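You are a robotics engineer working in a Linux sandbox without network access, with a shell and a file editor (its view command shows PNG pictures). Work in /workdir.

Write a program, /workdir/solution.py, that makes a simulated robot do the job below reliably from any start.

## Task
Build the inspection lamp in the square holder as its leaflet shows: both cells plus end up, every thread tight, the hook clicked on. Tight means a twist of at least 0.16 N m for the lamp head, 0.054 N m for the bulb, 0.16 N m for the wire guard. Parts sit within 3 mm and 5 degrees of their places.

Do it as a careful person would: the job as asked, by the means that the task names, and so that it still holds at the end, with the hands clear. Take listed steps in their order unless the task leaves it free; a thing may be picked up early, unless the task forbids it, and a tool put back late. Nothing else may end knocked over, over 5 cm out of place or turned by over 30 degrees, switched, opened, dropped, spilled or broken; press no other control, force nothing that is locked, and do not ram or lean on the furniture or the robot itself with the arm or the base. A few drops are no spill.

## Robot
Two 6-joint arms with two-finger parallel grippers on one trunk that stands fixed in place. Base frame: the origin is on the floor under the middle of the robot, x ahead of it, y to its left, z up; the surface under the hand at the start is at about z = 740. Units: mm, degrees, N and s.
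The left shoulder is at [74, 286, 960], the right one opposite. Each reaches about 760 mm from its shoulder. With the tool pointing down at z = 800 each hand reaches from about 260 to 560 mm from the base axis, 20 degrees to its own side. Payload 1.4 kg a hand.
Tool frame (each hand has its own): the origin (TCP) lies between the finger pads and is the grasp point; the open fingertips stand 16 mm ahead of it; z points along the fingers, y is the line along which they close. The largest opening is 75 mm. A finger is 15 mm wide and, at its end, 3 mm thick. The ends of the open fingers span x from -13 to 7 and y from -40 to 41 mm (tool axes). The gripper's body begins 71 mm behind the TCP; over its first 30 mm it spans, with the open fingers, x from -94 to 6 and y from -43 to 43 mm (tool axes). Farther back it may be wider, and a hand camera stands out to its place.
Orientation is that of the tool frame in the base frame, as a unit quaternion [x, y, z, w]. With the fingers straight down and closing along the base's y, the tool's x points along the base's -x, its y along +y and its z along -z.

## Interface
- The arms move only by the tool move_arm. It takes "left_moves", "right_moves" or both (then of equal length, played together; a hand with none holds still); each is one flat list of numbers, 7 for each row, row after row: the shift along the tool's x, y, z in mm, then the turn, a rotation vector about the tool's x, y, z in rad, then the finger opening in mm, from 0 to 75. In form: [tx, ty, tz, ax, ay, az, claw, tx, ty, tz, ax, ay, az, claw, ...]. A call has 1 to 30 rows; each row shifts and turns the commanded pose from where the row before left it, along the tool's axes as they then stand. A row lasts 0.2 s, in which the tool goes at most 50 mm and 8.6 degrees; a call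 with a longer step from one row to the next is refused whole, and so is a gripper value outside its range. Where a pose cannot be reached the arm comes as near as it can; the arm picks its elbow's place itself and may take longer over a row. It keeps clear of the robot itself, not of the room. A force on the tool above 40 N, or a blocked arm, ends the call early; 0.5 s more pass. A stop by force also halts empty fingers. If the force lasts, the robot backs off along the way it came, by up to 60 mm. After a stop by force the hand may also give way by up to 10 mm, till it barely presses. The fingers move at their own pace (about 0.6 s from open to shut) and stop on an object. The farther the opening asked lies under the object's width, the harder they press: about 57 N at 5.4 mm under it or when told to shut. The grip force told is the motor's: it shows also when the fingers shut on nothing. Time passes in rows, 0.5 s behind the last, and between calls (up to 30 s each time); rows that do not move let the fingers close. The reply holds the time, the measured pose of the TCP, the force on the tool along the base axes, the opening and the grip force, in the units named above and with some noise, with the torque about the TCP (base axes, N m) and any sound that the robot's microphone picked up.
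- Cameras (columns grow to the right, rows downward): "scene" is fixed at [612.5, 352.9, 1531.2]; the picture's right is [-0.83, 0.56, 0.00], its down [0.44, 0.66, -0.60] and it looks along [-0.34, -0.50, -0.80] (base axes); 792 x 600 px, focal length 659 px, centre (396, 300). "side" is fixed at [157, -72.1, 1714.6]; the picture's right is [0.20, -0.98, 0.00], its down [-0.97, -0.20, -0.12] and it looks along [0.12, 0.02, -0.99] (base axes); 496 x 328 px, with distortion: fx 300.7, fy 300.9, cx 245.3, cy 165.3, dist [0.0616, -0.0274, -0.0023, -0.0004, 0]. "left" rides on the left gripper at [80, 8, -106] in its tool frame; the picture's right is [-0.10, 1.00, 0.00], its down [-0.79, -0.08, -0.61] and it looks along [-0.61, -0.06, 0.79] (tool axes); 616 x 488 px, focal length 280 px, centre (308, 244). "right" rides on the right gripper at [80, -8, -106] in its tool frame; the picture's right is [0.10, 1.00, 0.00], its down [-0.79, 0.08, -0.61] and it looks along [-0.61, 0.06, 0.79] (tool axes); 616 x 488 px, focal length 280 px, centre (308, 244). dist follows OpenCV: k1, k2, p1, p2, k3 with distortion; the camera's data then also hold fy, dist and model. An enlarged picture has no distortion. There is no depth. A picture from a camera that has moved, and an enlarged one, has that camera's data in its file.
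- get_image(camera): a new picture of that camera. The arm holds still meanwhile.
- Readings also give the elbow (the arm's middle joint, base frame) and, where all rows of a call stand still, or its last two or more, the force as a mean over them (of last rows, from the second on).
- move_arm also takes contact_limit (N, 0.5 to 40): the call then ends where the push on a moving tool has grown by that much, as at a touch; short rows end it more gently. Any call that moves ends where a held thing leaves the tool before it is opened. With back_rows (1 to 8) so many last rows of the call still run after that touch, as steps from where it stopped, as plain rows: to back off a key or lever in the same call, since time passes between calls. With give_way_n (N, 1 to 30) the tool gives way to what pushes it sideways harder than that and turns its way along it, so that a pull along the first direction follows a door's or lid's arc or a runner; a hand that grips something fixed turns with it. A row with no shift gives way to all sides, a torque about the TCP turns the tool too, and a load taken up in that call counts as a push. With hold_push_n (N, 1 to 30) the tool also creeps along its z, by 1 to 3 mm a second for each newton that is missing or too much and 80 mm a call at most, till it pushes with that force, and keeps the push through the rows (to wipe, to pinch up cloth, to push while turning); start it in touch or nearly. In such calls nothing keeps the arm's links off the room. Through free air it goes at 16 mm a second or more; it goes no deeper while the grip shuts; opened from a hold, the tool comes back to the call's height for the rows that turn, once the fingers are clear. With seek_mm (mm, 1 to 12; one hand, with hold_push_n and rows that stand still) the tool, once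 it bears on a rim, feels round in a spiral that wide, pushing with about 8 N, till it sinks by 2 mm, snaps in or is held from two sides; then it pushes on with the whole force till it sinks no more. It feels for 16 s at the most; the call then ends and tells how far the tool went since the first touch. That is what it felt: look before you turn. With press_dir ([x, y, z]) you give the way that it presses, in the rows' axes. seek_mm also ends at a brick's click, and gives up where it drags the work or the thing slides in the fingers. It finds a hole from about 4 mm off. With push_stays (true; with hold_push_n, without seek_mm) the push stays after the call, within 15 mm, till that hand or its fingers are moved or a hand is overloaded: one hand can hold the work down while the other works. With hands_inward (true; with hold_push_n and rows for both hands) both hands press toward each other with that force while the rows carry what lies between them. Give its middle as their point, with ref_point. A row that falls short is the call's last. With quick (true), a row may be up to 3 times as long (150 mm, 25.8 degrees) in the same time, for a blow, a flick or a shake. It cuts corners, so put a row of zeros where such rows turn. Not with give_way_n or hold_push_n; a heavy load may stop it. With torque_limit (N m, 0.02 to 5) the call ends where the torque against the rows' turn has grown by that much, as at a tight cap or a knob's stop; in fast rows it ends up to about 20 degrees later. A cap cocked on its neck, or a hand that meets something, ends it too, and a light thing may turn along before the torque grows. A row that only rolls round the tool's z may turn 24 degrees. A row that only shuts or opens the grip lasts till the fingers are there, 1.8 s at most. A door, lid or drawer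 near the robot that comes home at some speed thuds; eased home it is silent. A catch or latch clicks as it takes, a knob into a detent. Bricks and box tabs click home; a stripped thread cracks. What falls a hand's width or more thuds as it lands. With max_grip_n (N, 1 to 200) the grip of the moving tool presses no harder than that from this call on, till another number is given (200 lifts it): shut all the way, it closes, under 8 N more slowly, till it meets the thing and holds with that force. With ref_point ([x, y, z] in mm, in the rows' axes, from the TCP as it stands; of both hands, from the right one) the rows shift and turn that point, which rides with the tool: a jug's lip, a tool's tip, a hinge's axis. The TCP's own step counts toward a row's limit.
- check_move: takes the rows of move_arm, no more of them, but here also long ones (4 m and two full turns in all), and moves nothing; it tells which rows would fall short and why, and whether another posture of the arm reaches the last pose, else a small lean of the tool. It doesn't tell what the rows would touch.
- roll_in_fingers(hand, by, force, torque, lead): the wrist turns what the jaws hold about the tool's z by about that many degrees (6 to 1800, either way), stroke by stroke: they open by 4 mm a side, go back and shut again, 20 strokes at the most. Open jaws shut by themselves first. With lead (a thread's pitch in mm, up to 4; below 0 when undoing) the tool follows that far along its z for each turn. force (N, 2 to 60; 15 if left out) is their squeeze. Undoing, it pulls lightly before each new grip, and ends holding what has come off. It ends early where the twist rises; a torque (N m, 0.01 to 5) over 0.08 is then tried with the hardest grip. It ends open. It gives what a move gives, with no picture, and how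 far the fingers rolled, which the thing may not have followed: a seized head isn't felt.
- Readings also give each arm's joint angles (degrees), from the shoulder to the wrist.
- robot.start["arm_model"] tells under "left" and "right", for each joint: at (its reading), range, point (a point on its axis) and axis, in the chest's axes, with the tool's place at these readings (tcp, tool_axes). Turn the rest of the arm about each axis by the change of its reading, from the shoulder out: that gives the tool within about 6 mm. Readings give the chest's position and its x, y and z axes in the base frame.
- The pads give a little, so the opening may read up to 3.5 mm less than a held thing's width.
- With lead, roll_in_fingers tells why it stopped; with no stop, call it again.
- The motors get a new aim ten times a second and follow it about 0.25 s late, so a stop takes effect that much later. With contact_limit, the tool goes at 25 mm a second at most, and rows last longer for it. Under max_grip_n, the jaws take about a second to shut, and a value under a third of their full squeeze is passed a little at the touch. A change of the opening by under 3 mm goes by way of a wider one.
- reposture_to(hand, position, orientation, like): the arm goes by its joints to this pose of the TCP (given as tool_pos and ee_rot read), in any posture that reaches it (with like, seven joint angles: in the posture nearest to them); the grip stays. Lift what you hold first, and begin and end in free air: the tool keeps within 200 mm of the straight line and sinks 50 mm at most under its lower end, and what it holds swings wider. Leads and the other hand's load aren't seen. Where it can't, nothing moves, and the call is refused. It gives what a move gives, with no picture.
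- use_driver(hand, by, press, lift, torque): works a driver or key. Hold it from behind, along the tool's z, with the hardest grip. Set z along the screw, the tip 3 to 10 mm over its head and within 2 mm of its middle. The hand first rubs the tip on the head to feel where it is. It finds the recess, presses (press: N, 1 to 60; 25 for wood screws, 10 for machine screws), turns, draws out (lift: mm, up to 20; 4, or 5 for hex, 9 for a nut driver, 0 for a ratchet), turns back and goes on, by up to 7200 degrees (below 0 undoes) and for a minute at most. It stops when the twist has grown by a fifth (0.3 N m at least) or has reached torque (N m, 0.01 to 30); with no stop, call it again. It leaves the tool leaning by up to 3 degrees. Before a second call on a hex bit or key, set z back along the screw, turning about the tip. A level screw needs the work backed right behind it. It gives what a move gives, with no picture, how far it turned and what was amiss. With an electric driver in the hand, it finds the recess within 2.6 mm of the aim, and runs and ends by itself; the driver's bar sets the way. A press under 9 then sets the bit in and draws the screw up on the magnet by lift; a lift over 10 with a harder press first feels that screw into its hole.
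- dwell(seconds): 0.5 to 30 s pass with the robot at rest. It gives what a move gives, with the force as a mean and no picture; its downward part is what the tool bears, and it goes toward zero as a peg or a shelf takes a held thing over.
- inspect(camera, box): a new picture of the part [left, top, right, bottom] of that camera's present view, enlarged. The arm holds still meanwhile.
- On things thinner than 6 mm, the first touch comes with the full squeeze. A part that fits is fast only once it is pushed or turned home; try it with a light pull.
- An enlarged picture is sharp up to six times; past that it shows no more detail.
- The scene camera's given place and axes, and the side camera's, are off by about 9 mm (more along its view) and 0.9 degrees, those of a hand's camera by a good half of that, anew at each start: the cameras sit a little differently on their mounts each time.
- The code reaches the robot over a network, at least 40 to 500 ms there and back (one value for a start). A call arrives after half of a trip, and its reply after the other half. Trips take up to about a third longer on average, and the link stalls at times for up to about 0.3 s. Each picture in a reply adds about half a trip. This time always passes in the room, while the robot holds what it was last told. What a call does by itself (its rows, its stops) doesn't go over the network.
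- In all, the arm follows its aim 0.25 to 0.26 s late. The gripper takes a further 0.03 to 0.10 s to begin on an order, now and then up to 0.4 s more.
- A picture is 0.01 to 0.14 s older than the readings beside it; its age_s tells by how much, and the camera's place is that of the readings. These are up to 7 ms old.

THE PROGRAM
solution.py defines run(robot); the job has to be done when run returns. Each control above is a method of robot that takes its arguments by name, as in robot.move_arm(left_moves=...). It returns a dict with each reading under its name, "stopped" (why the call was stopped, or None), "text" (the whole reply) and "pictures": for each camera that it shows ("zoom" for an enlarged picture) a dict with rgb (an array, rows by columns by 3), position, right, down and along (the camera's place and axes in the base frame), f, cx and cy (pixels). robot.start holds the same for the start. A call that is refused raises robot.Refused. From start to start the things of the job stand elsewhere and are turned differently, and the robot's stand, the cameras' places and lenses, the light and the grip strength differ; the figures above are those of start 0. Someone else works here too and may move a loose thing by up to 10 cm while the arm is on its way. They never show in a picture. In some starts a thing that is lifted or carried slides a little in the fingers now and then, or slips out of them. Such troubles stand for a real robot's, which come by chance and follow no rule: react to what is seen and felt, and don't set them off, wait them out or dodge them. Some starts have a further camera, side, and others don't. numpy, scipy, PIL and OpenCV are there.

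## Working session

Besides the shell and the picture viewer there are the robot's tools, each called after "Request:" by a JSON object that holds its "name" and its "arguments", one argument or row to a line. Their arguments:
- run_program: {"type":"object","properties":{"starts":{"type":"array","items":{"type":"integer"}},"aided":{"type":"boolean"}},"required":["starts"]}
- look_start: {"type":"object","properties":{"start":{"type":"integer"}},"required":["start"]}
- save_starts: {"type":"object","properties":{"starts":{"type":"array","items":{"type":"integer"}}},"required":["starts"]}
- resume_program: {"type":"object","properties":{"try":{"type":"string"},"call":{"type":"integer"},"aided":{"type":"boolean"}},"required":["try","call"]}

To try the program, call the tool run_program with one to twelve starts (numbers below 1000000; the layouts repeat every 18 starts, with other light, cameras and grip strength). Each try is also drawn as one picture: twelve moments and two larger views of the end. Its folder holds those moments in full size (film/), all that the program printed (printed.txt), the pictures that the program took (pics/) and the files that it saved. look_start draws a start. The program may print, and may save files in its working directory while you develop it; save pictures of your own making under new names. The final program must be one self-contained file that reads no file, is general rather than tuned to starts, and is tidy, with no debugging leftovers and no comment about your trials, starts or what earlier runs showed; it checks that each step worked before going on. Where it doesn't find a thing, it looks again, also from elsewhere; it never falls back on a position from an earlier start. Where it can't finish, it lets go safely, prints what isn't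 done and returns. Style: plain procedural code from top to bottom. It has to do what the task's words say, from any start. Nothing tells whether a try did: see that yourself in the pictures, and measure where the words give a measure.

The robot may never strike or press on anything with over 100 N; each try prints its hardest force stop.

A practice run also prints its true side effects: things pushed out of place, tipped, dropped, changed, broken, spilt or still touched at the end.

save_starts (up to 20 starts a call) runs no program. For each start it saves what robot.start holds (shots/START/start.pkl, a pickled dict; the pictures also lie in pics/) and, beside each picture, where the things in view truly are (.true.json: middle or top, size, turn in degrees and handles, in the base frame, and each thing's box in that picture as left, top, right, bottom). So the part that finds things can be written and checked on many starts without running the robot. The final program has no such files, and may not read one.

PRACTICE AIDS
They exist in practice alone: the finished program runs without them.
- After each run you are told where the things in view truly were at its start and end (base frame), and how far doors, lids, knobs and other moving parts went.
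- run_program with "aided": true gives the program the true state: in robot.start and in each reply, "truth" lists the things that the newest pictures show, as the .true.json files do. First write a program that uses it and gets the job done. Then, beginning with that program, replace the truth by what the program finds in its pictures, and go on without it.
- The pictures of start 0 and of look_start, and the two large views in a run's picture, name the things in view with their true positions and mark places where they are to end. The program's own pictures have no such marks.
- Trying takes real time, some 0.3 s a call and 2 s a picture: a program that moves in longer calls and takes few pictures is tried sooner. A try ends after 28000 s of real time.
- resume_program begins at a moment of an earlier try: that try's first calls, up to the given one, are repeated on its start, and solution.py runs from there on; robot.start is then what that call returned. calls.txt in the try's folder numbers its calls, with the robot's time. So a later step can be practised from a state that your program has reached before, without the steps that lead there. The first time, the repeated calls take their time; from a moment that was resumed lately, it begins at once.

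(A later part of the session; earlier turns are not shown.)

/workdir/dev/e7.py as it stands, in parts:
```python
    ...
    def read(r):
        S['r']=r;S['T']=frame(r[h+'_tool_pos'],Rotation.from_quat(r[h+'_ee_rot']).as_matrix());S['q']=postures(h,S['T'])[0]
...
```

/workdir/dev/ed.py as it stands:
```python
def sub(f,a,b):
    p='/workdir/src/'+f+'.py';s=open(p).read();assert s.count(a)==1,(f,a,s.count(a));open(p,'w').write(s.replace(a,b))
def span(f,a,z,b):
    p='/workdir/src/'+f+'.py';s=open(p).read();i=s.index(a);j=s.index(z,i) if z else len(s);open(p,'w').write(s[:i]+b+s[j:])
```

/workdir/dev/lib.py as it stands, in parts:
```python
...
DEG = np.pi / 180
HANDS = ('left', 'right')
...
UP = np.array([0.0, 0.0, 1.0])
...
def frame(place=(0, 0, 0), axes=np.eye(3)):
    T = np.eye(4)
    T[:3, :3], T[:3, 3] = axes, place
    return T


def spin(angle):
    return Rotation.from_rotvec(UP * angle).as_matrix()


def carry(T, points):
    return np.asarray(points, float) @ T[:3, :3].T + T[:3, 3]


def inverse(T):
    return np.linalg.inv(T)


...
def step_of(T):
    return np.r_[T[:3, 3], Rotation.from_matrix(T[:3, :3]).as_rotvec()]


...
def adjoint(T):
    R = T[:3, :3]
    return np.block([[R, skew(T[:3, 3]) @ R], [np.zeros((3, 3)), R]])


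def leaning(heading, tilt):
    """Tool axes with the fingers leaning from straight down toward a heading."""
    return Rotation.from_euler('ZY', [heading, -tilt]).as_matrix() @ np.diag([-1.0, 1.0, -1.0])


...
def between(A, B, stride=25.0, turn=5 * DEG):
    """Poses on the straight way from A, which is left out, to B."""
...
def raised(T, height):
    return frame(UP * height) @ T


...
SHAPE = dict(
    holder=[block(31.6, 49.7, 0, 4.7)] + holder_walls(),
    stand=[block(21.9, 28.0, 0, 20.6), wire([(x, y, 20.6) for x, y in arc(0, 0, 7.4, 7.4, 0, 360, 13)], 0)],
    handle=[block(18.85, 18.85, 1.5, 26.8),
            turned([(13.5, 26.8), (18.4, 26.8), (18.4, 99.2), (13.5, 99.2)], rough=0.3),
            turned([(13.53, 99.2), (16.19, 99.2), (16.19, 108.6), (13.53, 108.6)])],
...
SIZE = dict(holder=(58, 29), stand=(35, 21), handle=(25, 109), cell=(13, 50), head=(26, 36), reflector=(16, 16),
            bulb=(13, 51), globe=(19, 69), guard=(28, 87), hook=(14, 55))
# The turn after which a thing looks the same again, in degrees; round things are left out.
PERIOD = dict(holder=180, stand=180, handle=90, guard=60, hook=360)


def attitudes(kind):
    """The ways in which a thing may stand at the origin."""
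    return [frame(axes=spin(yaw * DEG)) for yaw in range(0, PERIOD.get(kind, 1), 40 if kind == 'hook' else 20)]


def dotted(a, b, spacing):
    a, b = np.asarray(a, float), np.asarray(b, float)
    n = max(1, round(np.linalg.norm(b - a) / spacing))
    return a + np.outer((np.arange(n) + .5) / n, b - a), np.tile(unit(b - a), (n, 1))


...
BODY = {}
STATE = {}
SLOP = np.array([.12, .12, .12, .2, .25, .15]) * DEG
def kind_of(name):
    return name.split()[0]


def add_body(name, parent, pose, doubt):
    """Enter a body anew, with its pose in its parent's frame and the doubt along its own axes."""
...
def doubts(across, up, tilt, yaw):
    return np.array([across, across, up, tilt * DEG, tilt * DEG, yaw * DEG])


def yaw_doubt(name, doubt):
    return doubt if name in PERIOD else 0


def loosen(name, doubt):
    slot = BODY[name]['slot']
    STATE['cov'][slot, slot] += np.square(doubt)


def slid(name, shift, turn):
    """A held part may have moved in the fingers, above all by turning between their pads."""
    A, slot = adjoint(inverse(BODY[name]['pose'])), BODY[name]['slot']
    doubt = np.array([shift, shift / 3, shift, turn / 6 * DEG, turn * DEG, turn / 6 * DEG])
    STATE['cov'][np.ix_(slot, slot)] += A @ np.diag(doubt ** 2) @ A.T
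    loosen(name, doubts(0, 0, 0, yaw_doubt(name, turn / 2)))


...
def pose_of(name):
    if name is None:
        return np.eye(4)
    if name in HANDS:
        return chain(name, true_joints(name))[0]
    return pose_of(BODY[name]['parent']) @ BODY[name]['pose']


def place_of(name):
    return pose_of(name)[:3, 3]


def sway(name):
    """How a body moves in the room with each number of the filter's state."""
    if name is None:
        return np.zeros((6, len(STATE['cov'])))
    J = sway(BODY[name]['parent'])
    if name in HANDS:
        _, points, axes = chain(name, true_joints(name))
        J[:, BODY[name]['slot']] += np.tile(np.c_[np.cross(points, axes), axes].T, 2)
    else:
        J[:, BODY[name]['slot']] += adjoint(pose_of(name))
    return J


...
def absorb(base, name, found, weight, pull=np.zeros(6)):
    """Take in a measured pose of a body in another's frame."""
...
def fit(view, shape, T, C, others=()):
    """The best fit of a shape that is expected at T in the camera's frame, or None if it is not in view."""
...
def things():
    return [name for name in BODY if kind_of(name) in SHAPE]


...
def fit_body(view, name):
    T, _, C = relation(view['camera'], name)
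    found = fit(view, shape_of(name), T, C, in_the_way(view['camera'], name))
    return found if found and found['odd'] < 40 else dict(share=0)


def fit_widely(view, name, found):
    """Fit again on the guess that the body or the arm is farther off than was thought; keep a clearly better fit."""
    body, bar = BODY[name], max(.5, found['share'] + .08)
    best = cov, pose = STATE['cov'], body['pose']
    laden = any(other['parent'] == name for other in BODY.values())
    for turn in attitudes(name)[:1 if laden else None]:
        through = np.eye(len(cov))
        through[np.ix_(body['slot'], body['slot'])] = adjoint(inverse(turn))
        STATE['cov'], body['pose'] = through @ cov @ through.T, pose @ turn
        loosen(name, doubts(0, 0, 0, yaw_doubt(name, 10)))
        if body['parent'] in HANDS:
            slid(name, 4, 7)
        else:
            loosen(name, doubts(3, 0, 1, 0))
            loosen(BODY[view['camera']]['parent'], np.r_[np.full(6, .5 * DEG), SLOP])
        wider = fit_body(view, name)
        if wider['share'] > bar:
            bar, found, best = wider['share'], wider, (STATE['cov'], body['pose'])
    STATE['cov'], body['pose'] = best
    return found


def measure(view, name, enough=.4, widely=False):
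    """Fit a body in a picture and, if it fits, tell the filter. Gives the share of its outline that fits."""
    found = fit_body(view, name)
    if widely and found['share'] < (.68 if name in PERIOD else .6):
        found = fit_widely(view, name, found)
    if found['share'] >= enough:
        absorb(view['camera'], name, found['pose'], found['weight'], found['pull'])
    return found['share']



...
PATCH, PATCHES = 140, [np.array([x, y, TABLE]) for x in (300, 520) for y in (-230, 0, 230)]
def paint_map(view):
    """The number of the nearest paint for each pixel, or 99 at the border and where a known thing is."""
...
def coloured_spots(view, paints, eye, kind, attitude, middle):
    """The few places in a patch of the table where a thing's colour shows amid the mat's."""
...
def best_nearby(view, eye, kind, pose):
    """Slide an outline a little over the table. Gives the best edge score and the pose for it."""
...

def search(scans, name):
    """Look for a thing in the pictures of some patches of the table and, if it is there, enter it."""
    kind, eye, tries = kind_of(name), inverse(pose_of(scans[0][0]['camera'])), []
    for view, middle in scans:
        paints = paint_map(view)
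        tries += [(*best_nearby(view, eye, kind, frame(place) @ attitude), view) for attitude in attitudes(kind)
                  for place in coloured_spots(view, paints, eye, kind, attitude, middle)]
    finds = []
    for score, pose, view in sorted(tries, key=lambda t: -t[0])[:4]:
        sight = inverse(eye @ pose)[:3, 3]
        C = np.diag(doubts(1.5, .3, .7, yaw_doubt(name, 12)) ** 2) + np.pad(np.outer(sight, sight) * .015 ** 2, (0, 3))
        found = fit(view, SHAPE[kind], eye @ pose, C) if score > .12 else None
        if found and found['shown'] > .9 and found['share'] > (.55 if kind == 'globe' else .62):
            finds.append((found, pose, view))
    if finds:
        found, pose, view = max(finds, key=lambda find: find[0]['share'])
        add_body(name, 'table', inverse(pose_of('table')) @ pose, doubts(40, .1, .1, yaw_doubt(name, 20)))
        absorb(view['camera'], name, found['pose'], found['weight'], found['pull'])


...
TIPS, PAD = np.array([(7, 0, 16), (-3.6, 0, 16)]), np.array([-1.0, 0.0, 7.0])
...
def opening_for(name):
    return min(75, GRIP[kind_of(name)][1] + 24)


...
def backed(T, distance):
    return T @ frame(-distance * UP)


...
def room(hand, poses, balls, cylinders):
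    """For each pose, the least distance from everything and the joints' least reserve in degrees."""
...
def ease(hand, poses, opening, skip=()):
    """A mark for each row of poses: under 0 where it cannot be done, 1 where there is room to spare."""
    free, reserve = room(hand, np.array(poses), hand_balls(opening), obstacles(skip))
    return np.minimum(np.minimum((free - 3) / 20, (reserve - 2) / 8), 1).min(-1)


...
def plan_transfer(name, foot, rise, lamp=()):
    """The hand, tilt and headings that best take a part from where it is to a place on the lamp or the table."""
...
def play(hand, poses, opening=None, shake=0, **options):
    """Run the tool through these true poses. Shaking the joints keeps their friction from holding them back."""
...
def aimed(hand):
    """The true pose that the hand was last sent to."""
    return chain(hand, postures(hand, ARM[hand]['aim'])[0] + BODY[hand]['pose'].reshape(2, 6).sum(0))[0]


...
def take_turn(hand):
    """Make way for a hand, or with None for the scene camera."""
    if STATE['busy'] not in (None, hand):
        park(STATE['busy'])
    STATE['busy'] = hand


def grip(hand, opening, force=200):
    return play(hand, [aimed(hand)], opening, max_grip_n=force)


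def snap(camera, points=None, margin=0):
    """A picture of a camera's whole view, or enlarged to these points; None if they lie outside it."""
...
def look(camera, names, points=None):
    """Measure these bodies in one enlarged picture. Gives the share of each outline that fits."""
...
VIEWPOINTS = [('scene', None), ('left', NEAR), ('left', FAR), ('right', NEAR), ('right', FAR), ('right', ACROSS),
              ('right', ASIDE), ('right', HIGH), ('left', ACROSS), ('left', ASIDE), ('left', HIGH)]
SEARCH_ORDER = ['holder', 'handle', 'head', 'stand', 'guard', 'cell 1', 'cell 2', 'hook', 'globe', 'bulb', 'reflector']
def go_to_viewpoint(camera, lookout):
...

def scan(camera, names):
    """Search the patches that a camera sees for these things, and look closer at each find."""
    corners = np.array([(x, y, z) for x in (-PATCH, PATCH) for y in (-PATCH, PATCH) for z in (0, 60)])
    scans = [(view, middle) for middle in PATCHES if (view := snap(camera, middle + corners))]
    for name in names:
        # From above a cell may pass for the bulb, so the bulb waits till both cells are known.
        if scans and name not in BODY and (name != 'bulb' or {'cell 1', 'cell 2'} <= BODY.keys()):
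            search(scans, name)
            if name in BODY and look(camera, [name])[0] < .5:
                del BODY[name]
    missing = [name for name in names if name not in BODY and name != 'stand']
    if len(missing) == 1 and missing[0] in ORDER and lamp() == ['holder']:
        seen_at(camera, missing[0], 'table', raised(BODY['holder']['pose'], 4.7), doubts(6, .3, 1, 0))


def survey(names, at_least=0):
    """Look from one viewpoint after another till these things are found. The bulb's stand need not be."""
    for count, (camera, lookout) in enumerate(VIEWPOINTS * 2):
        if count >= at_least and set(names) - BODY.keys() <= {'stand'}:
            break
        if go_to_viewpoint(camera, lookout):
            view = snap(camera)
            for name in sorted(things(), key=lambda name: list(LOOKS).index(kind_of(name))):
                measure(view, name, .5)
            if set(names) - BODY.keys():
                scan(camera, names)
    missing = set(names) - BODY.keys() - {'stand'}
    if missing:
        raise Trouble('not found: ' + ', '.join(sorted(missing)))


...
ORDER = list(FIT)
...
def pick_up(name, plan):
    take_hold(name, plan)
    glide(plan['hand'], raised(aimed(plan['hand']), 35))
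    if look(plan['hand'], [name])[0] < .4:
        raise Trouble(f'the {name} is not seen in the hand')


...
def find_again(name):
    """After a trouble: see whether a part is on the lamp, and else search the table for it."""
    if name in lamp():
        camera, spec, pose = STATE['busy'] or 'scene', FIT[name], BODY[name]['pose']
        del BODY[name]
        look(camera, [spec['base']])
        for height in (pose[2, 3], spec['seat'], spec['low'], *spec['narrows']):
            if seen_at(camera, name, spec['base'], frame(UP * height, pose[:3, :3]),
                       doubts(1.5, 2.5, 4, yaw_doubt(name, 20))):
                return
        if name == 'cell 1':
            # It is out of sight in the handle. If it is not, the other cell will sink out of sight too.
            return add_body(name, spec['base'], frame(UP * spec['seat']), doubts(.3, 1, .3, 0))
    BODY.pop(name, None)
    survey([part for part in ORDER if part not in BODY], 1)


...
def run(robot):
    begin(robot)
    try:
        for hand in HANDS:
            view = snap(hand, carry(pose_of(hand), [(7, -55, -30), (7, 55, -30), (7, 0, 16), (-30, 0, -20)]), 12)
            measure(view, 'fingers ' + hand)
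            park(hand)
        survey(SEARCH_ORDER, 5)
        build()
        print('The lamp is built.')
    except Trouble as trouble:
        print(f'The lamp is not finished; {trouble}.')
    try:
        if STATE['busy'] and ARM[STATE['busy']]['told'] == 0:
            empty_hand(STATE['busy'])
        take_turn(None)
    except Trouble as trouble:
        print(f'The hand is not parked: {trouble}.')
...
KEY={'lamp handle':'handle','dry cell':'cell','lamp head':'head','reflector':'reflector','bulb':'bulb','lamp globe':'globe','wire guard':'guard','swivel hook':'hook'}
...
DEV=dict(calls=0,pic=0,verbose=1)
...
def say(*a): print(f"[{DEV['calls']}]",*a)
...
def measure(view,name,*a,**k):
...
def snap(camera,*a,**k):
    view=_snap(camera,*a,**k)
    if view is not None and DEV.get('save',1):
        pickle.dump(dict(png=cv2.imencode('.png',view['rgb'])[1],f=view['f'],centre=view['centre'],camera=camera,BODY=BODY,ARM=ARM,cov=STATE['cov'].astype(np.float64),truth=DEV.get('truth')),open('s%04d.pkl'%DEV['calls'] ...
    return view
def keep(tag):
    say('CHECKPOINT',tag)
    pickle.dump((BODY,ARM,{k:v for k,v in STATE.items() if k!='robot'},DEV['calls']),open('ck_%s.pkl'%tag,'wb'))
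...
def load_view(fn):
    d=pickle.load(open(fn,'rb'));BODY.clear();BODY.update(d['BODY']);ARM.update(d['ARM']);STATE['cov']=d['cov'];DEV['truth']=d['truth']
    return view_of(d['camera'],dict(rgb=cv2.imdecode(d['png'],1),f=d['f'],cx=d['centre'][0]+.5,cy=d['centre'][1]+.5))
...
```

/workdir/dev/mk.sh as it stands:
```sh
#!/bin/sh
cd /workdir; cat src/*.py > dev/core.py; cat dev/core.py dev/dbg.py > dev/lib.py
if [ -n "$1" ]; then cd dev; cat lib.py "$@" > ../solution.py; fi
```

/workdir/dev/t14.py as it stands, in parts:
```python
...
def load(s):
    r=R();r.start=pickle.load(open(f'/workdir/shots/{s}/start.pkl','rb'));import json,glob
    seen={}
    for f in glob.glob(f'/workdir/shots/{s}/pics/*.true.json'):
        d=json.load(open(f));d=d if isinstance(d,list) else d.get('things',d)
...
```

```bash
cd /workdir/dev; export OMP_NUM_THREADS=1 OPENBLAS_NUM_THREADS=1; cat > e1.py <<'EOF'
from ed import *
sub('d_filter','''def slid(name, shift, turn):''','''def displace(name, T):
    """Move a body along its own axes, and keep its doubt as it lies in the room."""
    through, slot = np.eye(len(STATE['cov'])), BODY[name]['slot']
    through[np.ix_(slot, slot)] = adjoint(inverse(T))
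    STATE['cov'], BODY[name]['pose'] = through @ STATE['cov'] @ through.T, BODY[name]['pose'] @ T


def slid(name, shift, turn):''')
span('e_vision','def fit_widely(','def measure(','''def fit_widely(view, name, found):
    """Fit again on the guess that the body is turned, has slid or is just farther off; keep a clearly better fit."""
    body, bar = BODY[name], max(.5, found['share'] + .08)
    best = before = STATE['cov'], body['pose']
    held, laden = body['parent'] in HANDS, any(other['parent'] == name for other in BODY.values())
    for change in attitudes(name)[:1 if laden else None] + held * [frame(-UP * slide) for slide in (8, 16, 24)]:
        STATE['cov'], body['pose'] = before
        displace(name, change)
        loosen(name, doubts(0, 0, 0, yaw_doubt(name, 10)))
        if held:
            slid(name, 4, 7)
        else:
            loosen(name, doubts(3, 0, 1, 0))
            loosen(BODY[view['camera']]['parent'], np.r_[np.full(6, .5 * DEG), SLOP])
        wider = fit_body(view, name)
        if wider['share'] > bar:
            bar, found, best = wider['share'], wider, (STATE['cov'], body['pose'])
    STATE['cov'], body['pose'] = best
    return found


''')
sub('e_vision','(.68 if name in PERIOD else .6)','(.72 if name in PERIOD else .6)')
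EOF
python3 e1.py; ./mk.sh; cat > t31.py <<'EOF'
from lib import *
DEV['save']=0;DEV['verbose']=0
W=sys.stdout.write
for run,n,name in (('025_start100',340,'guard'),('025_start110',140,'handle'),('024_start82',197,'head'),('024_start82',148,'head')):
    v=load_view(f'/workdir/runs/{run}/s{n:04d}.pkl');p=BODY[name]['pose'];t=time.time()
    s=measure(v,name,widely=True);W(f"{run} {name} {s:.2f} {step_of(inverse(p)@BODY[name]['pose'])*[1,1,1,57,57,57]} {time.time()-t:.1f}s\n")
EOF
python3 t31.py
cat > q11.py <<'EOF'
def build():
    rng=np.random.default_rng(int(place_of('handle')[0]))
    for name in ORDER[::-1]:
        try:
            plan=plan_transfer(name,place_of('holder')+UP*110,20,['holder'])
            if not plan: continue
            hand=plan['hand'];pick_up(name,plan);h=rng.uniform(10,90)
            way=between(aimed(hand),frame((rng.uniform(-30,10),rng.uniform(-20,20),h+40))@aimed(hand),20)
            op=np.zeros(len(way));op[-2:]=opening_for(name)
            try: play(hand,way,op)
            except _T: pass
            del BODY[name];grip(hand,75);STATE['robot'].dwell(seconds=3);v=snap(hand);take_turn(None);snap('scene')
            say('DROP',name,'from',round(h+35),[t for t in DEV['truth'] if KEY.get(t['name'])==kind_of(name)]);keep('%d'%DEV['calls'])
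        except _T as e: say('X',e)
    for camera,lookout in VIEWPOINTS[:5]:
        if go_to_viewpoint(camera,lookout):
            view=snap(camera)
            for name in things(): measure(view,name,.5)
            corners = np.array([(x, y, z) for x in (-PATCH, PATCH) for y in (-PATCH, PATCH) for z in (0, 60)])
            for middle in PATCHES:
                if snap(camera,middle+corners): say('SCAN',camera,list(middle))
    take_turn(None);keep('%d'%DEV['calls'])
EOF
./mk.sh w.py q11.py
```

```text
025_start100 guard 0.81 [ -3.27  -1.57 -22.99  -0.13  -0.79   1.93] 1.8s
025_start110 handle 0.81 [ -1.22   1.8  -11.59  -0.66  -0.63  -2.99] 2.0s
024_start82 head 0.83 [ -0.8    0.63 -22.31   0.14   0.01   0.01] 1.1s
024_start82 head 0.82 [ -2.75   2.28 -30.48  -0.23  -0.62   0.04] 0.9s
```

Request:
{"name": "run_program", "arguments": {
  "starts": [1,3,13],
  "aided": true
}}

```text
start 1: the program ran to its end; ended at 374 s after 232 calls; force stops 0; side effects: none; picture: runs/026_start1/film.png
truly, at the start (base frame, mm): lamp handle middle [615.0, -159.0, 794.0], turned -99.0 degrees; dry cell middle [467.0, 193.0, 765.0], turned 132.0 degrees; dry cell middle [520.0, 156.0, 765.0], turned -168.0 degrees; reflector middle [504.0, -155.0, 748.0], turned 143.0 degrees; lamp globe middle [390.0, 130.0, 774.0], turned 169.0 degrees; lamp head middle [592.0, 4.0, 758.0], turned -125.0 degrees; bulb middle [576.0, 114.0, 765.0], turned -117.0 degrees; wire guard middle [510.0, -233.0, 783.0], turned 78.0 degrees; swivel hook middle [424.0, -134.0, 767.0], turned 23.0 degrees; black thumb nut middle [465.0, 419.0, 876.0], turned -90.0 degrees; gearbox cover middle [465.0, 480.0, 858.0], turned -90.0 degrees; yellow patch lead middle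 [395.0, -507.0, 743.0]; red scrap tray middle [365.0, 300.0, 752.0], turned -87.0 degrees; yellow banana plug middle [541.0, -429.0, 747.0], turned 90.0 degrees; stripped gear middle [515.0, 315.0, 754.0], turned -90.0 degrees; yellow banana plug middle [541.0, -585.0, 747.0], turned 90.0 degrees
truly, at the end (base frame, mm): lamp handle middle [610.0, -160.0, 794.0], turned -99.0 degrees; dry cell middle [437.0, 201.0, 753.0], turned 77.0 degrees; dry cell middle [482.0, 116.0, 753.0], turned 145.0 degrees; reflector middle [496.0, -153.0, 748.0], turned 142.0 degrees; lamp globe middle [352.0, 162.0, 774.0], turned 177.0 degrees; lamp head middle [408.0, 56.0, 758.0], turned 137.0 degrees; bulb middle [566.0, 107.0, 765.0], turned -118.0 degrees; wire guard middle [490.0, -230.0, 783.0], turned 78.0 degrees; swivel hook middle [414.0, -145.0, 767.0], turned 23.0 degrees; black thumb nut middle [465.0, 419.0, 876.0], turned -90.0 degrees; gearbox cover middle [465.0, 480.0, 858.0], turned -90.0 degrees; yellow patch lead middle [395.0, -507.0, 743.0]; red scrap tray middle [365.0, 300.0, 752.0], turned -87.0 degrees; yellow banana plug middle [541.0, -429.0, 747.0], turned 90.0 degrees; stripped gear middle [515.0, 315.0, 754.0], turned -90.0 degrees; yellow banana plug middle [541.0, -585.0, 747.0], turned 90.0 degrees
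 || ['The lamp is built.'] t 373.7

start 3: the program ran to its end; ended at 374 s after 262 calls; force stops 0; side effects: il cell1 on the floor; picture: runs/026_start3/film.png
truly, at the start (base frame, mm): lamp handle middle [616.0, 17.0, 794.0], turned 124.0 degrees; dry cell middle [473.0, 178.0, 765.0], turned 125.0 degrees; dry cell middle [337.0, 282.0, 765.0], turned -18.0 degrees; reflector middle [624.0, -58.0, 748.0], turned -37.0 degrees; lamp globe middle [343.0, -129.0, 774.0], turned 108.0 degrees; lamp head middle [602.0, 229.0, 758.0], turned 12.0 degrees; bulb middle [560.0, 115.0, 765.0], turned -147.0 degrees; wire guard middle [463.0, -116.0, 783.0], turned -123.0 degrees; swivel hook middle [322.0, 167.0, 767.0], turned -174.0 degrees; yellow patch lead middle [395.0, -407.0, 743.0]; red scrap tray middle [365.0, 400.0, 752.0], turned -87.0 degrees; yellow banana plug middle [541.0, -485.0, 747.0], turned 90.0 degrees; black thumb nut middle [465.0, 519.0, 876.0], turned -90.0 degrees; yellow banana plug middle [541.0, -329.0, 747.0], turned 90.0 degrees; blue banana plug middle [541.0, -532.0, 747.0], turned 90.0 degrees; stripped gear middle [515.0, 415.0, 754.0], turned -90.0 degrees
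truly, at the end (base frame, mm): lamp handle middle [565.0, 65.0, 759.0], turned -18.0 degrees; dry cell middle [442.0, 176.0, 765.0], turned 126.0 degrees; dry cell middle [265.0, 231.0, 13.0], turned -107.0 degrees; reflector middle [640.0, -53.0, 748.0], turned -37.0 degrees; lamp globe middle [326.0, -138.0, 774.0], turned 108.0 degrees; lamp head middle [599.0, 234.0, 758.0], turned 12.0 degrees; bulb middle [651.0, 117.0, 756.0], turned -60.0 degrees; wire guard middle [529.0, -20.0, 767.0], turned -127.0 degrees; swivel hook middle [313.0, 163.0, 767.0], turned -174.0 degrees; black thumb nut middle [465.0, 519.0, 876.0], turned -90.0 degrees; red scrap tray middle [365.0, 400.0, 752.0], turned -87.0 degrees; gearbox cover middle [465.0, 580.0, 858.0], turned -90.0 degrees; yellow patch lead middle [395.0, -407.0, 743.0]; stripped gear middle [515.0, 415.0, 754.0], turned -90.0 degrees; yellow banana plug middle [541.0, -485.0, 747.0], turned 90.0 degrees; blue banana plug middle [541.0, -532.0, 747.0], turned 90.0 degrees
 || ['The lamp is built.'] t 373.6

start 13: the program ran to its end; ended at 376 s after 239 calls; force stops 0; side effects: none; picture: runs/026_start13/film.png
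truly, at the start (base frame, mm): lamp handle middle [408.0, -4.0, 794.0], turned -57.0 degrees; dry cell middle [544.0, 126.0, 765.0], turned -53.0 degrees; dry cell middle [404.0, 196.0, 765.0], turned -116.0 degrees; reflector middle [558.0, 60.0, 748.0], turned 101.0 degrees; lamp globe middle [339.0, -104.0, 774.0], turned 177.0 degrees; lamp head middle [258.0, 15.0, 758.0], turned -97.0 degrees; bulb middle [312.0, 257.0, 765.0], turned -23.0 degrees; wire guard middle [505.0, -114.0, 783.0], turned -75.0 degrees; swivel hook middle [260.0, -69.0, 767.0], turned 115.0 degrees; red scrap tray middle [315.0, 450.0, 752.0], turned -87.0 degrees; yellow banana plug middle [491.0, -279.0, 747.0], turned 90.0 degrees; yellow patch lead middle [345.0, -357.0, 743.0]; black thumb nut middle [415.0, 569.0, 876.0], turned -90.0 degrees; stripped gear middle [465.0, 465.0, 754.0], turned -90.0 degrees; gearbox cover middle [415.0, 630.0, 858.0], turned -90.0 degrees
truly, at the end (base frame, mm): lamp handle middle [319.0, -62.0, 759.0], turned -57.0 degrees; dry cell middle [468.0, 169.0, 753.0], turned -115.0 degrees; dry cell middle [400.0, 207.0, 753.0], turned -137.0 degrees; reflector middle [545.0, 62.0, 748.0], turned 102.0 degrees; lamp globe middle [324.0, -116.0, 774.0], turned 177.0 degrees; lamp head middle [251.0, 24.0, 758.0], turned -98.0 degrees; bulb middle [309.0, 240.0, 765.0], turned -23.0 degrees; wire guard middle [415.0, -195.0, 767.0], turned 75.0 degrees; swivel hook middle [248.0, -61.0, 767.0], turned 115.0 degrees; black thumb nut middle [415.0, 569.0, 876.0], turned -90.0 degrees; red scrap tray middle [315.0, 450.0, 752.0], turned -87.0 degrees; gearbox cover middle [415.0, 630.0, 858.0], turned -90.0 degrees; yellow patch lead middle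 [345.0, -357.0, 743.0]; stripped gear middle [465.0, 465.0, 754.0], turned -90.0 degrees; yellow banana plug middle [491.0, -435.0, 747.0], turned 90.0 degrees; blue banana plug middle [491.0, -482.0, 747.0], turned 90.0 degrees
 || ['The lamp is built.'] t 376.3
```

```bash
cd /workdir/dev; grep -h "DROP" ../runs/026_start*/log.txt | grep -v "'tilt': 0, 'foot_top_z': \[740.0, [0-9.]*\]}\]" | sed "s/'name': //g; s/'size[^]]*\], //g" | cut -c1-260; grep -h "SCAN\|CHECKPOINT" ../runs/026_start3/log.txt | tail -32 | cut -c1-60 | sed 's/np.float64//g' | tr '\n' ' '; python3 - <<'EOF'
import glob,pickle,cv2,numpy as np
ims=[]
for r in ('026_start3','026_start13'):
    L=open(f'/workdir/runs/{r}/log.txt').read().split('\n')
    import re
    n=[int(re.match(r'\[(\d+)',l)[1]) for l in L if 'SCAN scene' in l]
    d=pickle.load(open(f'/workdir/runs/{r}/s{n[0]-1:04d}.pkl','rb'));ims.append(cv2.imdecode(d['png'],1)[:,:,::-1])
cv2.imwrite('/workdir/pics/a.png',np.hstack(ims))
EOF
```

```text
[144] DROP head from 119 [{'lamp head', 'centre': [408.0, 56.0, 758.0], 'yaw': 137.0, 'tilt': 180, 'foot_top_z': [740.0, 776.0]}]
[176] DROP cell 1 from 113 [{'dry cell', 'centre': [437.0, 201.0, 753.0], 'yaw': 77.0, 'tilt': 90, 'foot_top_z': [735.0, 771.0]}, {'dry cell', 'centre': [482.0, 116.0, 753.0], 'yaw': 145.0, 'tilt': 90, 'foot_top_z': [735.0, 771.0]}]
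[82] DROP guard from 55 [{'wire guard', 'centre': [415.0, -195.0, 767.0], 'yaw': 75.0, 'tilt': 91, 'foot_top_z': [731.0, 803.0]}]
[183] DROP cell 1 from 82 [{'dry cell', 'centre': [468.0, 169.0, 753.0], 'yaw': -115.0, 'tilt': 90, 'foot_top_z': [735.0, 771.0]}, {'dry cell', 'centre': [400.0, 207.0, 753.0], 'yaw': -137.0, 'tilt': 90, 'foot_top_z': [736.0, 770.0]}]
[198] DROP handle from 48 [{'lamp handle', 'centre': [319.0, -62.0, 759.0], 'yaw': -57.0, 'tilt': 90, 'foot_top_z': [739.0, 778.0]}]
[112] DROP guard from 123 [{'wire guard', 'centre': [538.0, -15.0, 767.0], 'yaw': -146.0, 'tilt': 91, 'foot_top_z': [731.0, 803.0]}]
[143] DROP bulb from 55 [{'bulb', 'centre': [651.0, 117.0, 756.0], 'yaw': -60.0, 'tilt': 104, 'foot_top_z': [734.0, 778.0]}]
[206] DROP cell 1 from 97 [{'dry cell', 'centre': [442.0, 176.0, 765.0], 'yaw': 126.0, 'tilt': 0, 'foot_top_z': [740.0, 790.0]}, {'dry cell', 'centre': [265.0, 231.0, 13.0], 'yaw': -107.0, 'tilt': 90, 'foot_top_z': [-5.0, 31.0]}]
[221] DROP handle from 66 [{'lamp handle', 'centre': [565.0, 65.0, 759.0], 'yaw': -18.0, 'tilt': 90, 'foot_top_z': [739.0, 778.0]}]
[221] CHECKPOINT 221 [223] SCAN scene [(300.0), (-230.0), np. [224] SCAN scene [(300.0), (0.0), np.flo [225] SCAN scene [(300.0), (230.0), np.f [226] SCAN scene [(520.0), (-230.0), np. [227] SCAN scene [(520.0), (0.0), np.flo [228] SCAN scene [(520.0), (230.0), np.f [231] SCAN left [(300.0), (-230.0), np.f [232] SCAN left [(300.0), (0.0), np.floa [233] SCAN left [(300.0), (230.0), np.fl [234] SCAN left [(520.0), (-230.0), np.f [235] SCAN left [(520.0), (0.0), np.floa [236] SCAN left [(520.0), (230.0), np.fl [239] SCAN left [(300.0), (-230.0), np.f [240] SCAN left [(300.0), (0.0), np.floa [241] SCAN left [(300.0), (230.0), np.fl [242] SCAN left [(520.0), (-230.0), np.f [243]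 SCAN left [(520.0), (0.0), np.floa [244] SCAN left [(520.0), (230.0), np.fl [248] SCAN right [(300.0), (-230.0), np. [249] SCAN right [(300.0), (0.0), np.flo [250] SCAN right [(300.0), (230.0), np.f [251] SCAN right [(520.0), (-230.0), np. [252] SCAN right [(520.0), (0.0), np.flo [253] SCAN right [(520.0), (230.0), np.f [256] SCAN right [(300.0), (-230.0), np. [257] SCAN right [(300.0), (0.0), np.flo [258] SCAN right [(300.0), (230.0), np.f [259] SCAN right [(520.0), (-230.0), np. [260] SCAN right [(520.0), (0.0), np.flo [261] SCAN right [(520.0), (230.0), np.f [262] CHECKPOINT 262 
```

View /workdir/pics/a.png

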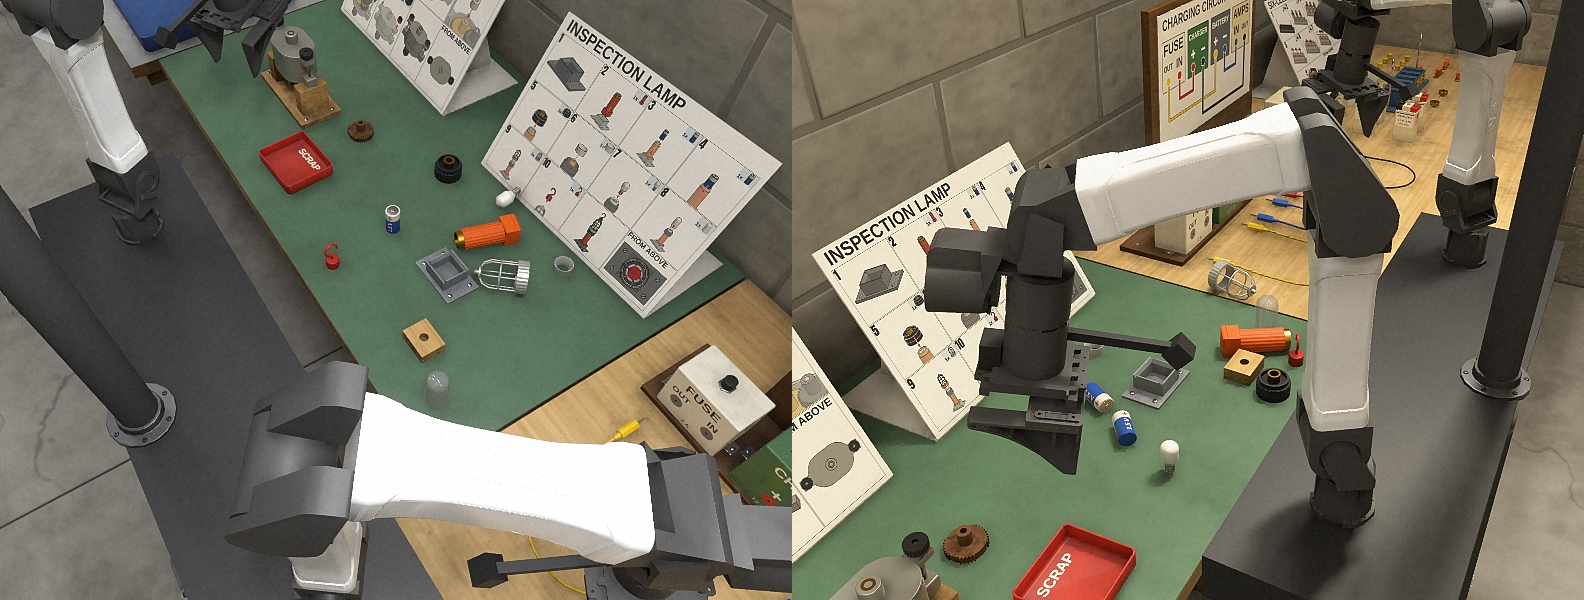

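```bash
cd /workdir/dev; export OMP_NUM_THREADS=1 OPENBLAS_NUM_THREADS=1; cat > t32.py <<'EOF'
from lib import *
W=sys.stdout.write
v=load_view('/workdir/runs/026_start3/s0222.pkl')
for n in things(): del BODY[n]
for h in HANDS: BODY[h]['pose']=BODY[h]['pose']*0
hs=np.arange(-180,180,15)*DEG
for (tilt,z) in ((-40,13),(-35,13),(-30,13),(45,13),(40,13),(-45,35),(-50,35),(50,35),(55,35)):
  W(f'tilt {tilt} z {z}\n')
  for x,y in ((280,50),(400,50),(400,200),(520,50),(600,150)):
    s=''
    for hand in HANDS:
        holds=[frame(np.array([x,y,740+z])-leaning(h,tilt*DEG)@PAD,leaning(h,tilt*DEG)) for h in hs]
        m=ease(hand,[[T,backed(T,30),backed(T,60),raised(T,35)] for T in holds],50)
        s+=''.join('.' if k<0 else str(int(k*9.9)) for k in m)+'  '
    W(f'  {x,y} {s}\n')
EOF
python3 t32.py
```

```text
tilt -40 z 13
  (280, 50) .............00000......  ........000.............  
  (400, 50) ..000..........0000.....  .......00.............0.  
  (400, 200) ...0000.........0000....  ........................  
  (520, 50) ..00..............0.....  ........................  
  (600, 150) ...0...............0....  ........................  
tilt -35 z 13
  (280, 50) .....1.......44444......  ........444.............  
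  (400, 50) .0444..........4444.....  .......442............42  
  (400, 200) ...44440.......34444....  ........................  
  (520, 50) ..44.............44.....  ........................  
  (600, 150) ...4...............4....  ........................  
tilt -30 z 13
  (280, 50) .....42.....777777......  ........7777............  
  (400, 50) ..777..........7773.....  .......777...........577  
  (400, 200) ...77777.......77777....  ........................  
  (520, 50) ..67.............77.....  ........................  
  (600, 150) ...7...............6....  ........................  
tilt 45 z 13
  (280, 50) ...05555................  .................55555..  
  (400, 50) ....555555555555........  ..........555555555550..  
  (400, 200) ......55555555555.......  ............55555555....  
  (520, 50) .....55555555555........  ..........5555555551....  
  (600, 150) .......555555555........  ........................  
tilt 40 z 13
  (280, 50) ...699991...............  ................1999994.  
  (400, 50) ....999999999999........  .........3999999999997..  
  (400, 200) .....5999999999991......  .............9999999....  
  (520, 50) .....99999999999........  ...........99999999.....  
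  (600, 150) .......999999999........  ........................  
tilt -45 z 35
  (280, 50) ..............7777......  ........777.............  
  (400, 50) ...7............774.....  .......77...............  
  (400, 200) ...777..........3777....  ........................  
  (520, 50) ..6...............7.....  .......7................  
  (600, 150) ........................  ........................  
tilt -50 z 35
  (280, 50) ..............2222......  ........221.............  
  (400, 50) ...2............222.....  .......22...............  
  (400, 200) ...222...........222....  ........................  
  (520, 50) ..2...............2.....  .......2..............2.  
  (600, 150) ........................  ........................  
tilt 50 z 35
  (280, 50) ....9999................  .................99999..  
  (400, 50) ....599999998999........  ..........99899999999...  
  (400, 200) ......99999989999.......  ............89999999....  
  (520, 50) .....99999999999........  ..........9999999999....  
  (600, 150) .......999999999........  ........................  
tilt 55 z 35
  (280, 50) ....2222................  .................22222..  
  (400, 50) .....22222222222........  ..........22222222222...  
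  (400, 200) ......22222222222.......  ............22222222....  
  (520, 50) .....22222222222........  ..........2222222222....  
  (600, 150) .......222222222........  ..............22........  
```

```bash
cd /workdir/dev; export OMP_NUM_THREADS=1 OPENBLAS_NUM_THREADS=1; cat > e2.py <<'EOF'
from ed import *
sub('a_geo','''def carry(T, points):''','''def pitch(angle):
    return Rotation.from_rotvec((0, angle, 0)).as_matrix()


def carry(T, points):''')
sub('a_geo',"Rotation.from_euler('ZY', [heading, -tilt]).as_matrix() @ np.diag","spin(heading) @ pitch(-tilt) @ np.diag")
sub('c_shapes','''def dotted(a, b, spacing):''','''def toppled_attitudes(kind):
    """The ways in which a part may lie with its middle over the origin."""
    height, slope, *rolls = TOPPLED[kind]
    lying = frame(UP * height, pitch((90 - slope) * DEG)) @ frame(-UP * SIZE[kind][1] / 2)
    return [frame(axes=spin(yaw * DEG)) @ lying @ frame(axes=spin(roll * DEG))
            for yaw in range(0, 360, 15) for roll in rolls or [0]]


def dotted(a, b, spacing):''')
sub('c_shapes','''guard=60, hook=360)
''','''guard=60, hook=360)
# For a part on its side, the height of its middle, the slope of its axis and the ways it may be rolled, in degrees.
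TOPPLED = dict(handle=(18.8, 0), cell=(13, 0), head=(25.7, 0), reflector=(16, 0), bulb=(12.4, 0), globe=(19, 0),
               guard=(27, 0, 0, 30), hook=(11.8, 0, -90, 90))
''')
sub('d_filter','''def sway(name):''','''def lies(name):
    return pose_of(name)[2, 2] < .5


def sway(name):''')
span('f_search','def search(scans, name):',None,'''def search(scans, name, toppled):
    """Look for a standing or toppled thing in the pictures of some patches of the table. If it is there, enter it."""
    kind, eye, tries = kind_of(name), inverse(pose_of(scans[0][0]['camera'])), []
    for view, middle in scans:
        paints = paint_map(view)
        tries += [(*best_nearby(view, eye, kind, frame(place) @ attitude), attitude, view)
                  for attitude in (toppled_attitudes if toppled else attitudes)(kind)
                  for place in coloured_spots(view, paints, eye, kind, attitude, middle)]
    finds, yaw, unrest = [], 12 if toppled else yaw_doubt(name, 12), toppled * doubts(.3, 0, 2, yaw_doubt(name, 12))
    for score, pose, attitude, view in sorted(tries, key=lambda t: -t[0])[:8 if toppled else 4]:
        sight, A = inverse(eye @ pose)[:3, 3], adjoint(inverse(attitude))
        C = A @ np.diag(doubts(1.5, .3, .7, yaw) ** 2) @ A.T + np.diag(unrest ** 2)
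        found = score > .12 and fit(view, SHAPE[kind], eye @ pose, C + np.pad(np.outer(sight, sight), (0, 3)) / 4400)
        if found and found['shown'] > .9 and found['share'] > (.5 if kind == 'globe' else .62):
            finds.append((found, pose, attitude, view))
    if finds:
        found, pose, attitude, view = max(finds, key=lambda find: find[0]['share'])
        add_body(name, 'table', inverse(pose_of('table')) @ pose @ inverse(attitude), doubts(40, .1, .1, 2 * yaw))
        displace(name, attitude)
        loosen(name, unrest)
        absorb(view['camera'], name, found['pose'], found['weight'], found['pull'])
''')
sub('i_find','def scan(camera, names):','def scan(camera, names, toppled):')
sub('i_find','''        if scans and name not in BODY and (name != 'bulb' or {'cell 1', 'cell 2'} <= BODY.keys()):
            search(scans, name)
            if name in BODY and look(camera, [name])[0] < .5:
                del BODY[name]
''','''        for lying in {False, toppled}:
            if scans and name not in BODY and (name != 'bulb' or {'cell 1', 'cell 2'} <= BODY.keys()):
                search(scans, name, lying)
                if name in BODY and look(camera, [name])[0] < (.4 if name == 'globe' else .5):
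                    del BODY[name]
''')
sub('i_find','def survey(names, at_least=0):','def survey(names, at_least, toppled):')
sub('i_find','scan(camera, names)\n    missing = set','scan(camera, names, toppled)\n    missing = set')
sub('j_steps','survey([part for part in ORDER if part not in BODY], 1)','survey([part for part in ORDER if part not in BODY], 1, toppled=True)')
sub('j_steps','survey(SEARCH_ORDER, 5)','survey(SEARCH_ORDER, 5, toppled=False)')
EOF
python3 e2.py; ./mk.sh; cat > t33.py <<'EOF'
from lib import *
import re
DEV['save']=0;DEV['verbose']=0
W=sys.stdout.write
def scans_of(run):
    L=open(f'/workdir/runs/{run}/log.txt').read().split('\n');out=[];last=-9
    for l in L:
        m=re.match(r'\[(\d+)\] SCAN (\w+) \[(.*)\]',l)
        if m:
            n=int(m[1]);mid=np.array([float(x) for x in re.findall(r'\(([-\d.]+)\)',m[3])])
            if n!=last+1: out.append([])
            out[-1].append((n,mid));last=n
    return out
if __name__=='__main__':
  for run in sys.argv[1:]:
    for k,group in enumerate(scans_of(run)):
        sc=[(load_view(f'/workdir/runs/{run}/s{n:04d}.pkl'),mid) for n,mid in group]
        STATE['slots']={n:b['slot'] for n,b in BODY.items()}
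        tr=[t for t in DEV['truth'] if t['name'] in KEY]
        for name in SEARCH_ORDER:
            if name in BODY: continue
            t0=time.time();search(sc,name,False)
            if name not in BODY: search(sc,name,True)
            cand=[t for t in tr if KEY[t['name']]==kind_of(name)]
            if name in BODY:
                c=carry(pose_of(name),UP*SIZE[kind_of(name)][1]/2);a=pose_of(name)[:3,2]
                t=min(cand,key=lambda t:np.linalg.norm(c-t['centre']),default=None)
                if lies(name) or t is None or t['tilt']>20 or np.linalg.norm(c-t['centre'])>25:
                    s=max(fit_body(v,name)['share'] for v,_ in sc)
                    W(f"{run} {k} {name}: err {(c-t['centre']).round() if t else None} tilt {np.arccos(a[2])/DEG:.0f}/{t and t['tilt']} dir {np.arctan2(a[1],a[0])/DEG:.0f}/{t and t['yaw']} share {s:.2f} {time.time()-t0:.0f}s\n")
            else: W(f"{run} {k} {name}: none; truth {[(t['centre'],t['tilt']) for t in cand]} {time.time()-t0:.0f}s\n")
EOF
(python3 t33.py 026_start1 026_start3 > /tmp/a.txt 2>&1 &) ; python3 t33.py 026_start13; sleep 100; cat /tmp/a.txt
```

```text
026_start13 0 handle: none; truth [([319.0, -62.0, 759.0], 90)] 5s
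026_start13 0 guard: none; truth [([415.0, -195.0, 767.0], 91)] 15s
026_start13 0 cell 1: err [-9. -2. -0.] tilt 90/90 dir -47/-137.0 share 0.99 4s
026_start13 0 cell 2: err [-10.  -3.  -0.] tilt 90/90 dir 154/-115.0 share 0.80 2s
026_start13 0 globe: err [-109.  -38.  -14.] tilt 88/0 dir -161/177.0 share 0.57 5s
026_start13 0 reflector: err [-310. -144.    8.] tilt 88/0 dir -161/102.0 share 0.90 4s
026_start13 1 handle: none; truth [([319.0, -62.0, 759.0], 90)] 4s
026_start13 1 head: none; truth [([251.0, 24.0, 758.0], 0)] 4s
026_start13 1 guard: none; truth [([415.0, -195.0, 767.0], 91)] 10s
026_start13 1 cell 1: err [-9.  0. -1.] tilt 91/90 dir -46/-137.0 share 0.94 3s
026_start13 1 cell 2: err [-9. -1.  0.] tilt 90/90 dir 154/-115.0 share 0.82 3s
026_start13 1 globe: err [310. 277. -16.] tilt 92/0 dir 89/177.0 share 0.73 6s
026_start13 2 handle: none; truth [([319.0, -62.0, 759.0], 90)] 4s
026_start13 2 head: none; truth [([251.0, 24.0, 758.0], 0)] 2s
026_start13 2 guard: none; truth [([415.0, -195.0, 767.0], 91)] 9s
026_start13 2 cell 1: err [-10.  -1.  -0.] tilt 90/90 dir 154/-115.0 share 0.93 3s
026_start13 2 cell 2: none; truth [([468.0, 169.0, 753.0], 90), ([400.0, 207.0, 753.0], 90)] 2s
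026_start13 2 hook: none; truth [([248.0, -61.0, 767.0], 0)] 3s
026_start13 2 globe: err [310. 105. -15.] tilt 89/0 dir -111/177.0 share 0.59 4s
026_start13 2 bulb: none; truth [([309.0, 240.0, 765.0], 0)] 3s
026_start13 3 handle: err [-12.  -1.  -1.] tilt 91/90 dir -148/-57.0 share 0.79 5s
026_start13 3 guard: err [-14.  -2.  -1.] tilt 92/91 dir 164/75.0 share 0.80 9s
026_start13 3 cell 1: err [-9.  0. -0.] tilt 90/90 dir -47/-137.0 share 0.86 3s
026_start13 3 cell 2: err [-9. -1. -0.] tilt 90/90 dir 154/-115.0 share 0.79 2s
026_start13 3 bulb: none; truth [([309.0, 240.0, 765.0], 0)] 3s
026_start13 4 handle: none; truth [([319.0, -62.0, 759.0], 90)] 3s
026_start13 4 head: none; truth [([251.0, 24.0, 758.0], 0)] 1s
026_start13 4 guard: none; truth [([415.0, -195.0, 767.0], 91)] 7s
026_start13 4 cell 1: err [-11.   0.   0.] tilt 90/90 dir 154/-115.0 share 0.83 3s
026_start13 4 cell 2: none; truth [([468.0, 169.0, 753.0], 90), ([400.0, 207.0, 753.0], 90)] 2s
026_start13 4 hook: none; truth [([248.0, -61.0, 767.0], 0)] 4s
026_start13 4 globe: none; truth [([324.0, -116.0, 774.0], 0)] 4s
026_start13 4 bulb: none; truth [([309.0, 240.0, 765.0], 0)] 3s
```

```bash
sleep 45; grep -v "none; truth \[(\[[^]]*\], 0)\]" /tmp/a.txt | cut -c1-130
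```

```text
026_start1 0 head: none; truth [([408.0, 56.0, 758.0], 180)] 3s
026_start1 0 cell 1: err [ 1. -7.  0.] tilt 89/90 dir -127/145.0 share 0.87 3s
026_start1 0 cell 2: err [ 2. -6.  0.] tilt 89/90 dir 166/77.0 share 0.99 3s
026_start1 0 globe: err [-98. -68. -19.] tilt 96/0 dir 34/177.0 share 0.61 5s
026_start1 1 head: none; truth [([408.0, 56.0, 758.0], 180)] 5s
026_start1 1 cell 1: err [ 3. -6.  0.] tilt 89/90 dir 166/77.0 share 0.88 3s
026_start1 1 cell 2: err [ 3. -6. -1.] tilt 90/90 dir -126/145.0 share 0.84 3s
026_start1 2 head: none; truth [([408.0, 56.0, 758.0], 180)] 2s
026_start1 2 cell 1: err [ 2. -7. -0.] tilt 91/90 dir -126/145.0 share 0.84 3s
026_start1 2 cell 2: none; truth [([437.0, 201.0, 753.0], 90), ([482.0, 116.0, 753.0], 90)] 3s
026_start1 2 globe: err [ 155. -403.  -15.] tilt 90/0 dir 20/177.0 share 0.64 4s
026_start1 3 head: none; truth [([408.0, 56.0, 758.0], 180)] 5s
026_start1 3 cell 1: err [ 1. -7.  0.] tilt 90/90 dir -127/145.0 share 0.86 4s
026_start1 3 cell 2: err [ 3. -5.  0.] tilt 89/90 dir 166/77.0 share 0.77 3s
026_start1 4 head: none; truth [([408.0, 56.0, 758.0], 180)] 3s
026_start1 4 cell 1: err [ 1. -7.  0.] tilt 90/90 dir -126/145.0 share 0.80 3s
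026_start1 4 cell 2: none; truth [([437.0, 201.0, 753.0], 90), ([482.0, 116.0, 753.0], 90)] 2s
026_start1 4 globe: err [ 324. -401.  -16.] tilt 91/0 dir -101/177.0 share 0.69 3s
026_start3 0 handle: err [ 1. 19.  0.] tilt 90/90 dir 165/-18.0 share 0.75 5s
026_start3 0 guard: err [ 6. 18. -1.] tilt 91/91 dir 141/-127.0 share 0.74 14s
026_start3 0 cell 2: none; truth [([442.0, 176.0, 765.0], 0), ([265.0, 231.0, 13.0], 90)] 2s
026_start3 0 globe: err [-68.  25. -18.] tilt 96/0 dir -36/108.0 share 0.61 5s
026_start3 0 bulb: err [ 3. 25. -5.] tilt 94/104 dir -172/-60.0 share 0.79 5s
026_start3 1 handle: err [ 1. 18. -1.] tilt 91/90 dir 164/-18.0 share 0.72 5s
026_start3 1 guard: none; truth [([529.0, -20.0, 767.0], 91)] 7s
026_start3 1 cell 2: none; truth [([442.0, 176.0, 765.0], 0), ([265.0, 231.0, 13.0], 90)] 1s
026_start3 1 globe: err [328. 136. -20.] tilt 99/0 dir 72/108.0 share 0.54 4s
026_start3 1 bulb: err [ 5. 21. -3.] tilt 90/104 dir -179/-60.0 share 0.73 4s
026_start3 1 reflector: err [ 32. 288.   8.] tilt 88/0 dir 100/-37.0 share 0.75 3s
026_start3 2 handle: err [ 2. 18. -1.] tilt 91/90 dir 164/-18.0 share 0.77 6s
026_start3 2 guard: err [ 6. 17.  0.] tilt 91/91 dir 141/-127.0 share 0.76 8s
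026_start3 2 cell 1: none; truth [([442.0, 176.0, 765.0], 0), ([265.0, 231.0, 13.0], 90)] 2s
026_start3 2 cell 2: none; truth [([442.0, 176.0, 765.0], 0), ([265.0, 231.0, 13.0], 90)] 2s
026_start3 2 bulb: err [ 5. 22. -3.] tilt 90/104 dir -178/-60.0 share 0.78 3s
026_start3 3 handle: none; truth [([565.0, 65.0, 759.0], 90)] 3s
026_start3 3 guard: none; truth [([529.0, -20.0, 767.0], 91)] 8s
026_start3 3 cell 2: none; truth [([442.0, 176.0, 765.0], 0), ([265.0, 231.0, 13.0], 90)] 1s
026_start3 3 bulb: err [ -88. -145.   -3.] tilt 88/104 dir 143/-60.0 share 0.54 4s
026_start3 4 handle: err [ 2. 20. -1.] tilt 91/90 dir 164/-18.0 share 0.82 5s
026_start3 4 guard: err [ 5. 17. -0.] tilt 91/91 dir 140/-127.0 share 0.72 7s
026_start3 4 cell 2: none; truth [([442.0, 176.0, 765.0], 0), ([265.0, 231.0, 13.0], 90)] 1s
026_start3 4 bulb: err [ 4. 24. -4.] tilt 90/104 dir -169/-60.0 share 0.70 3s
```

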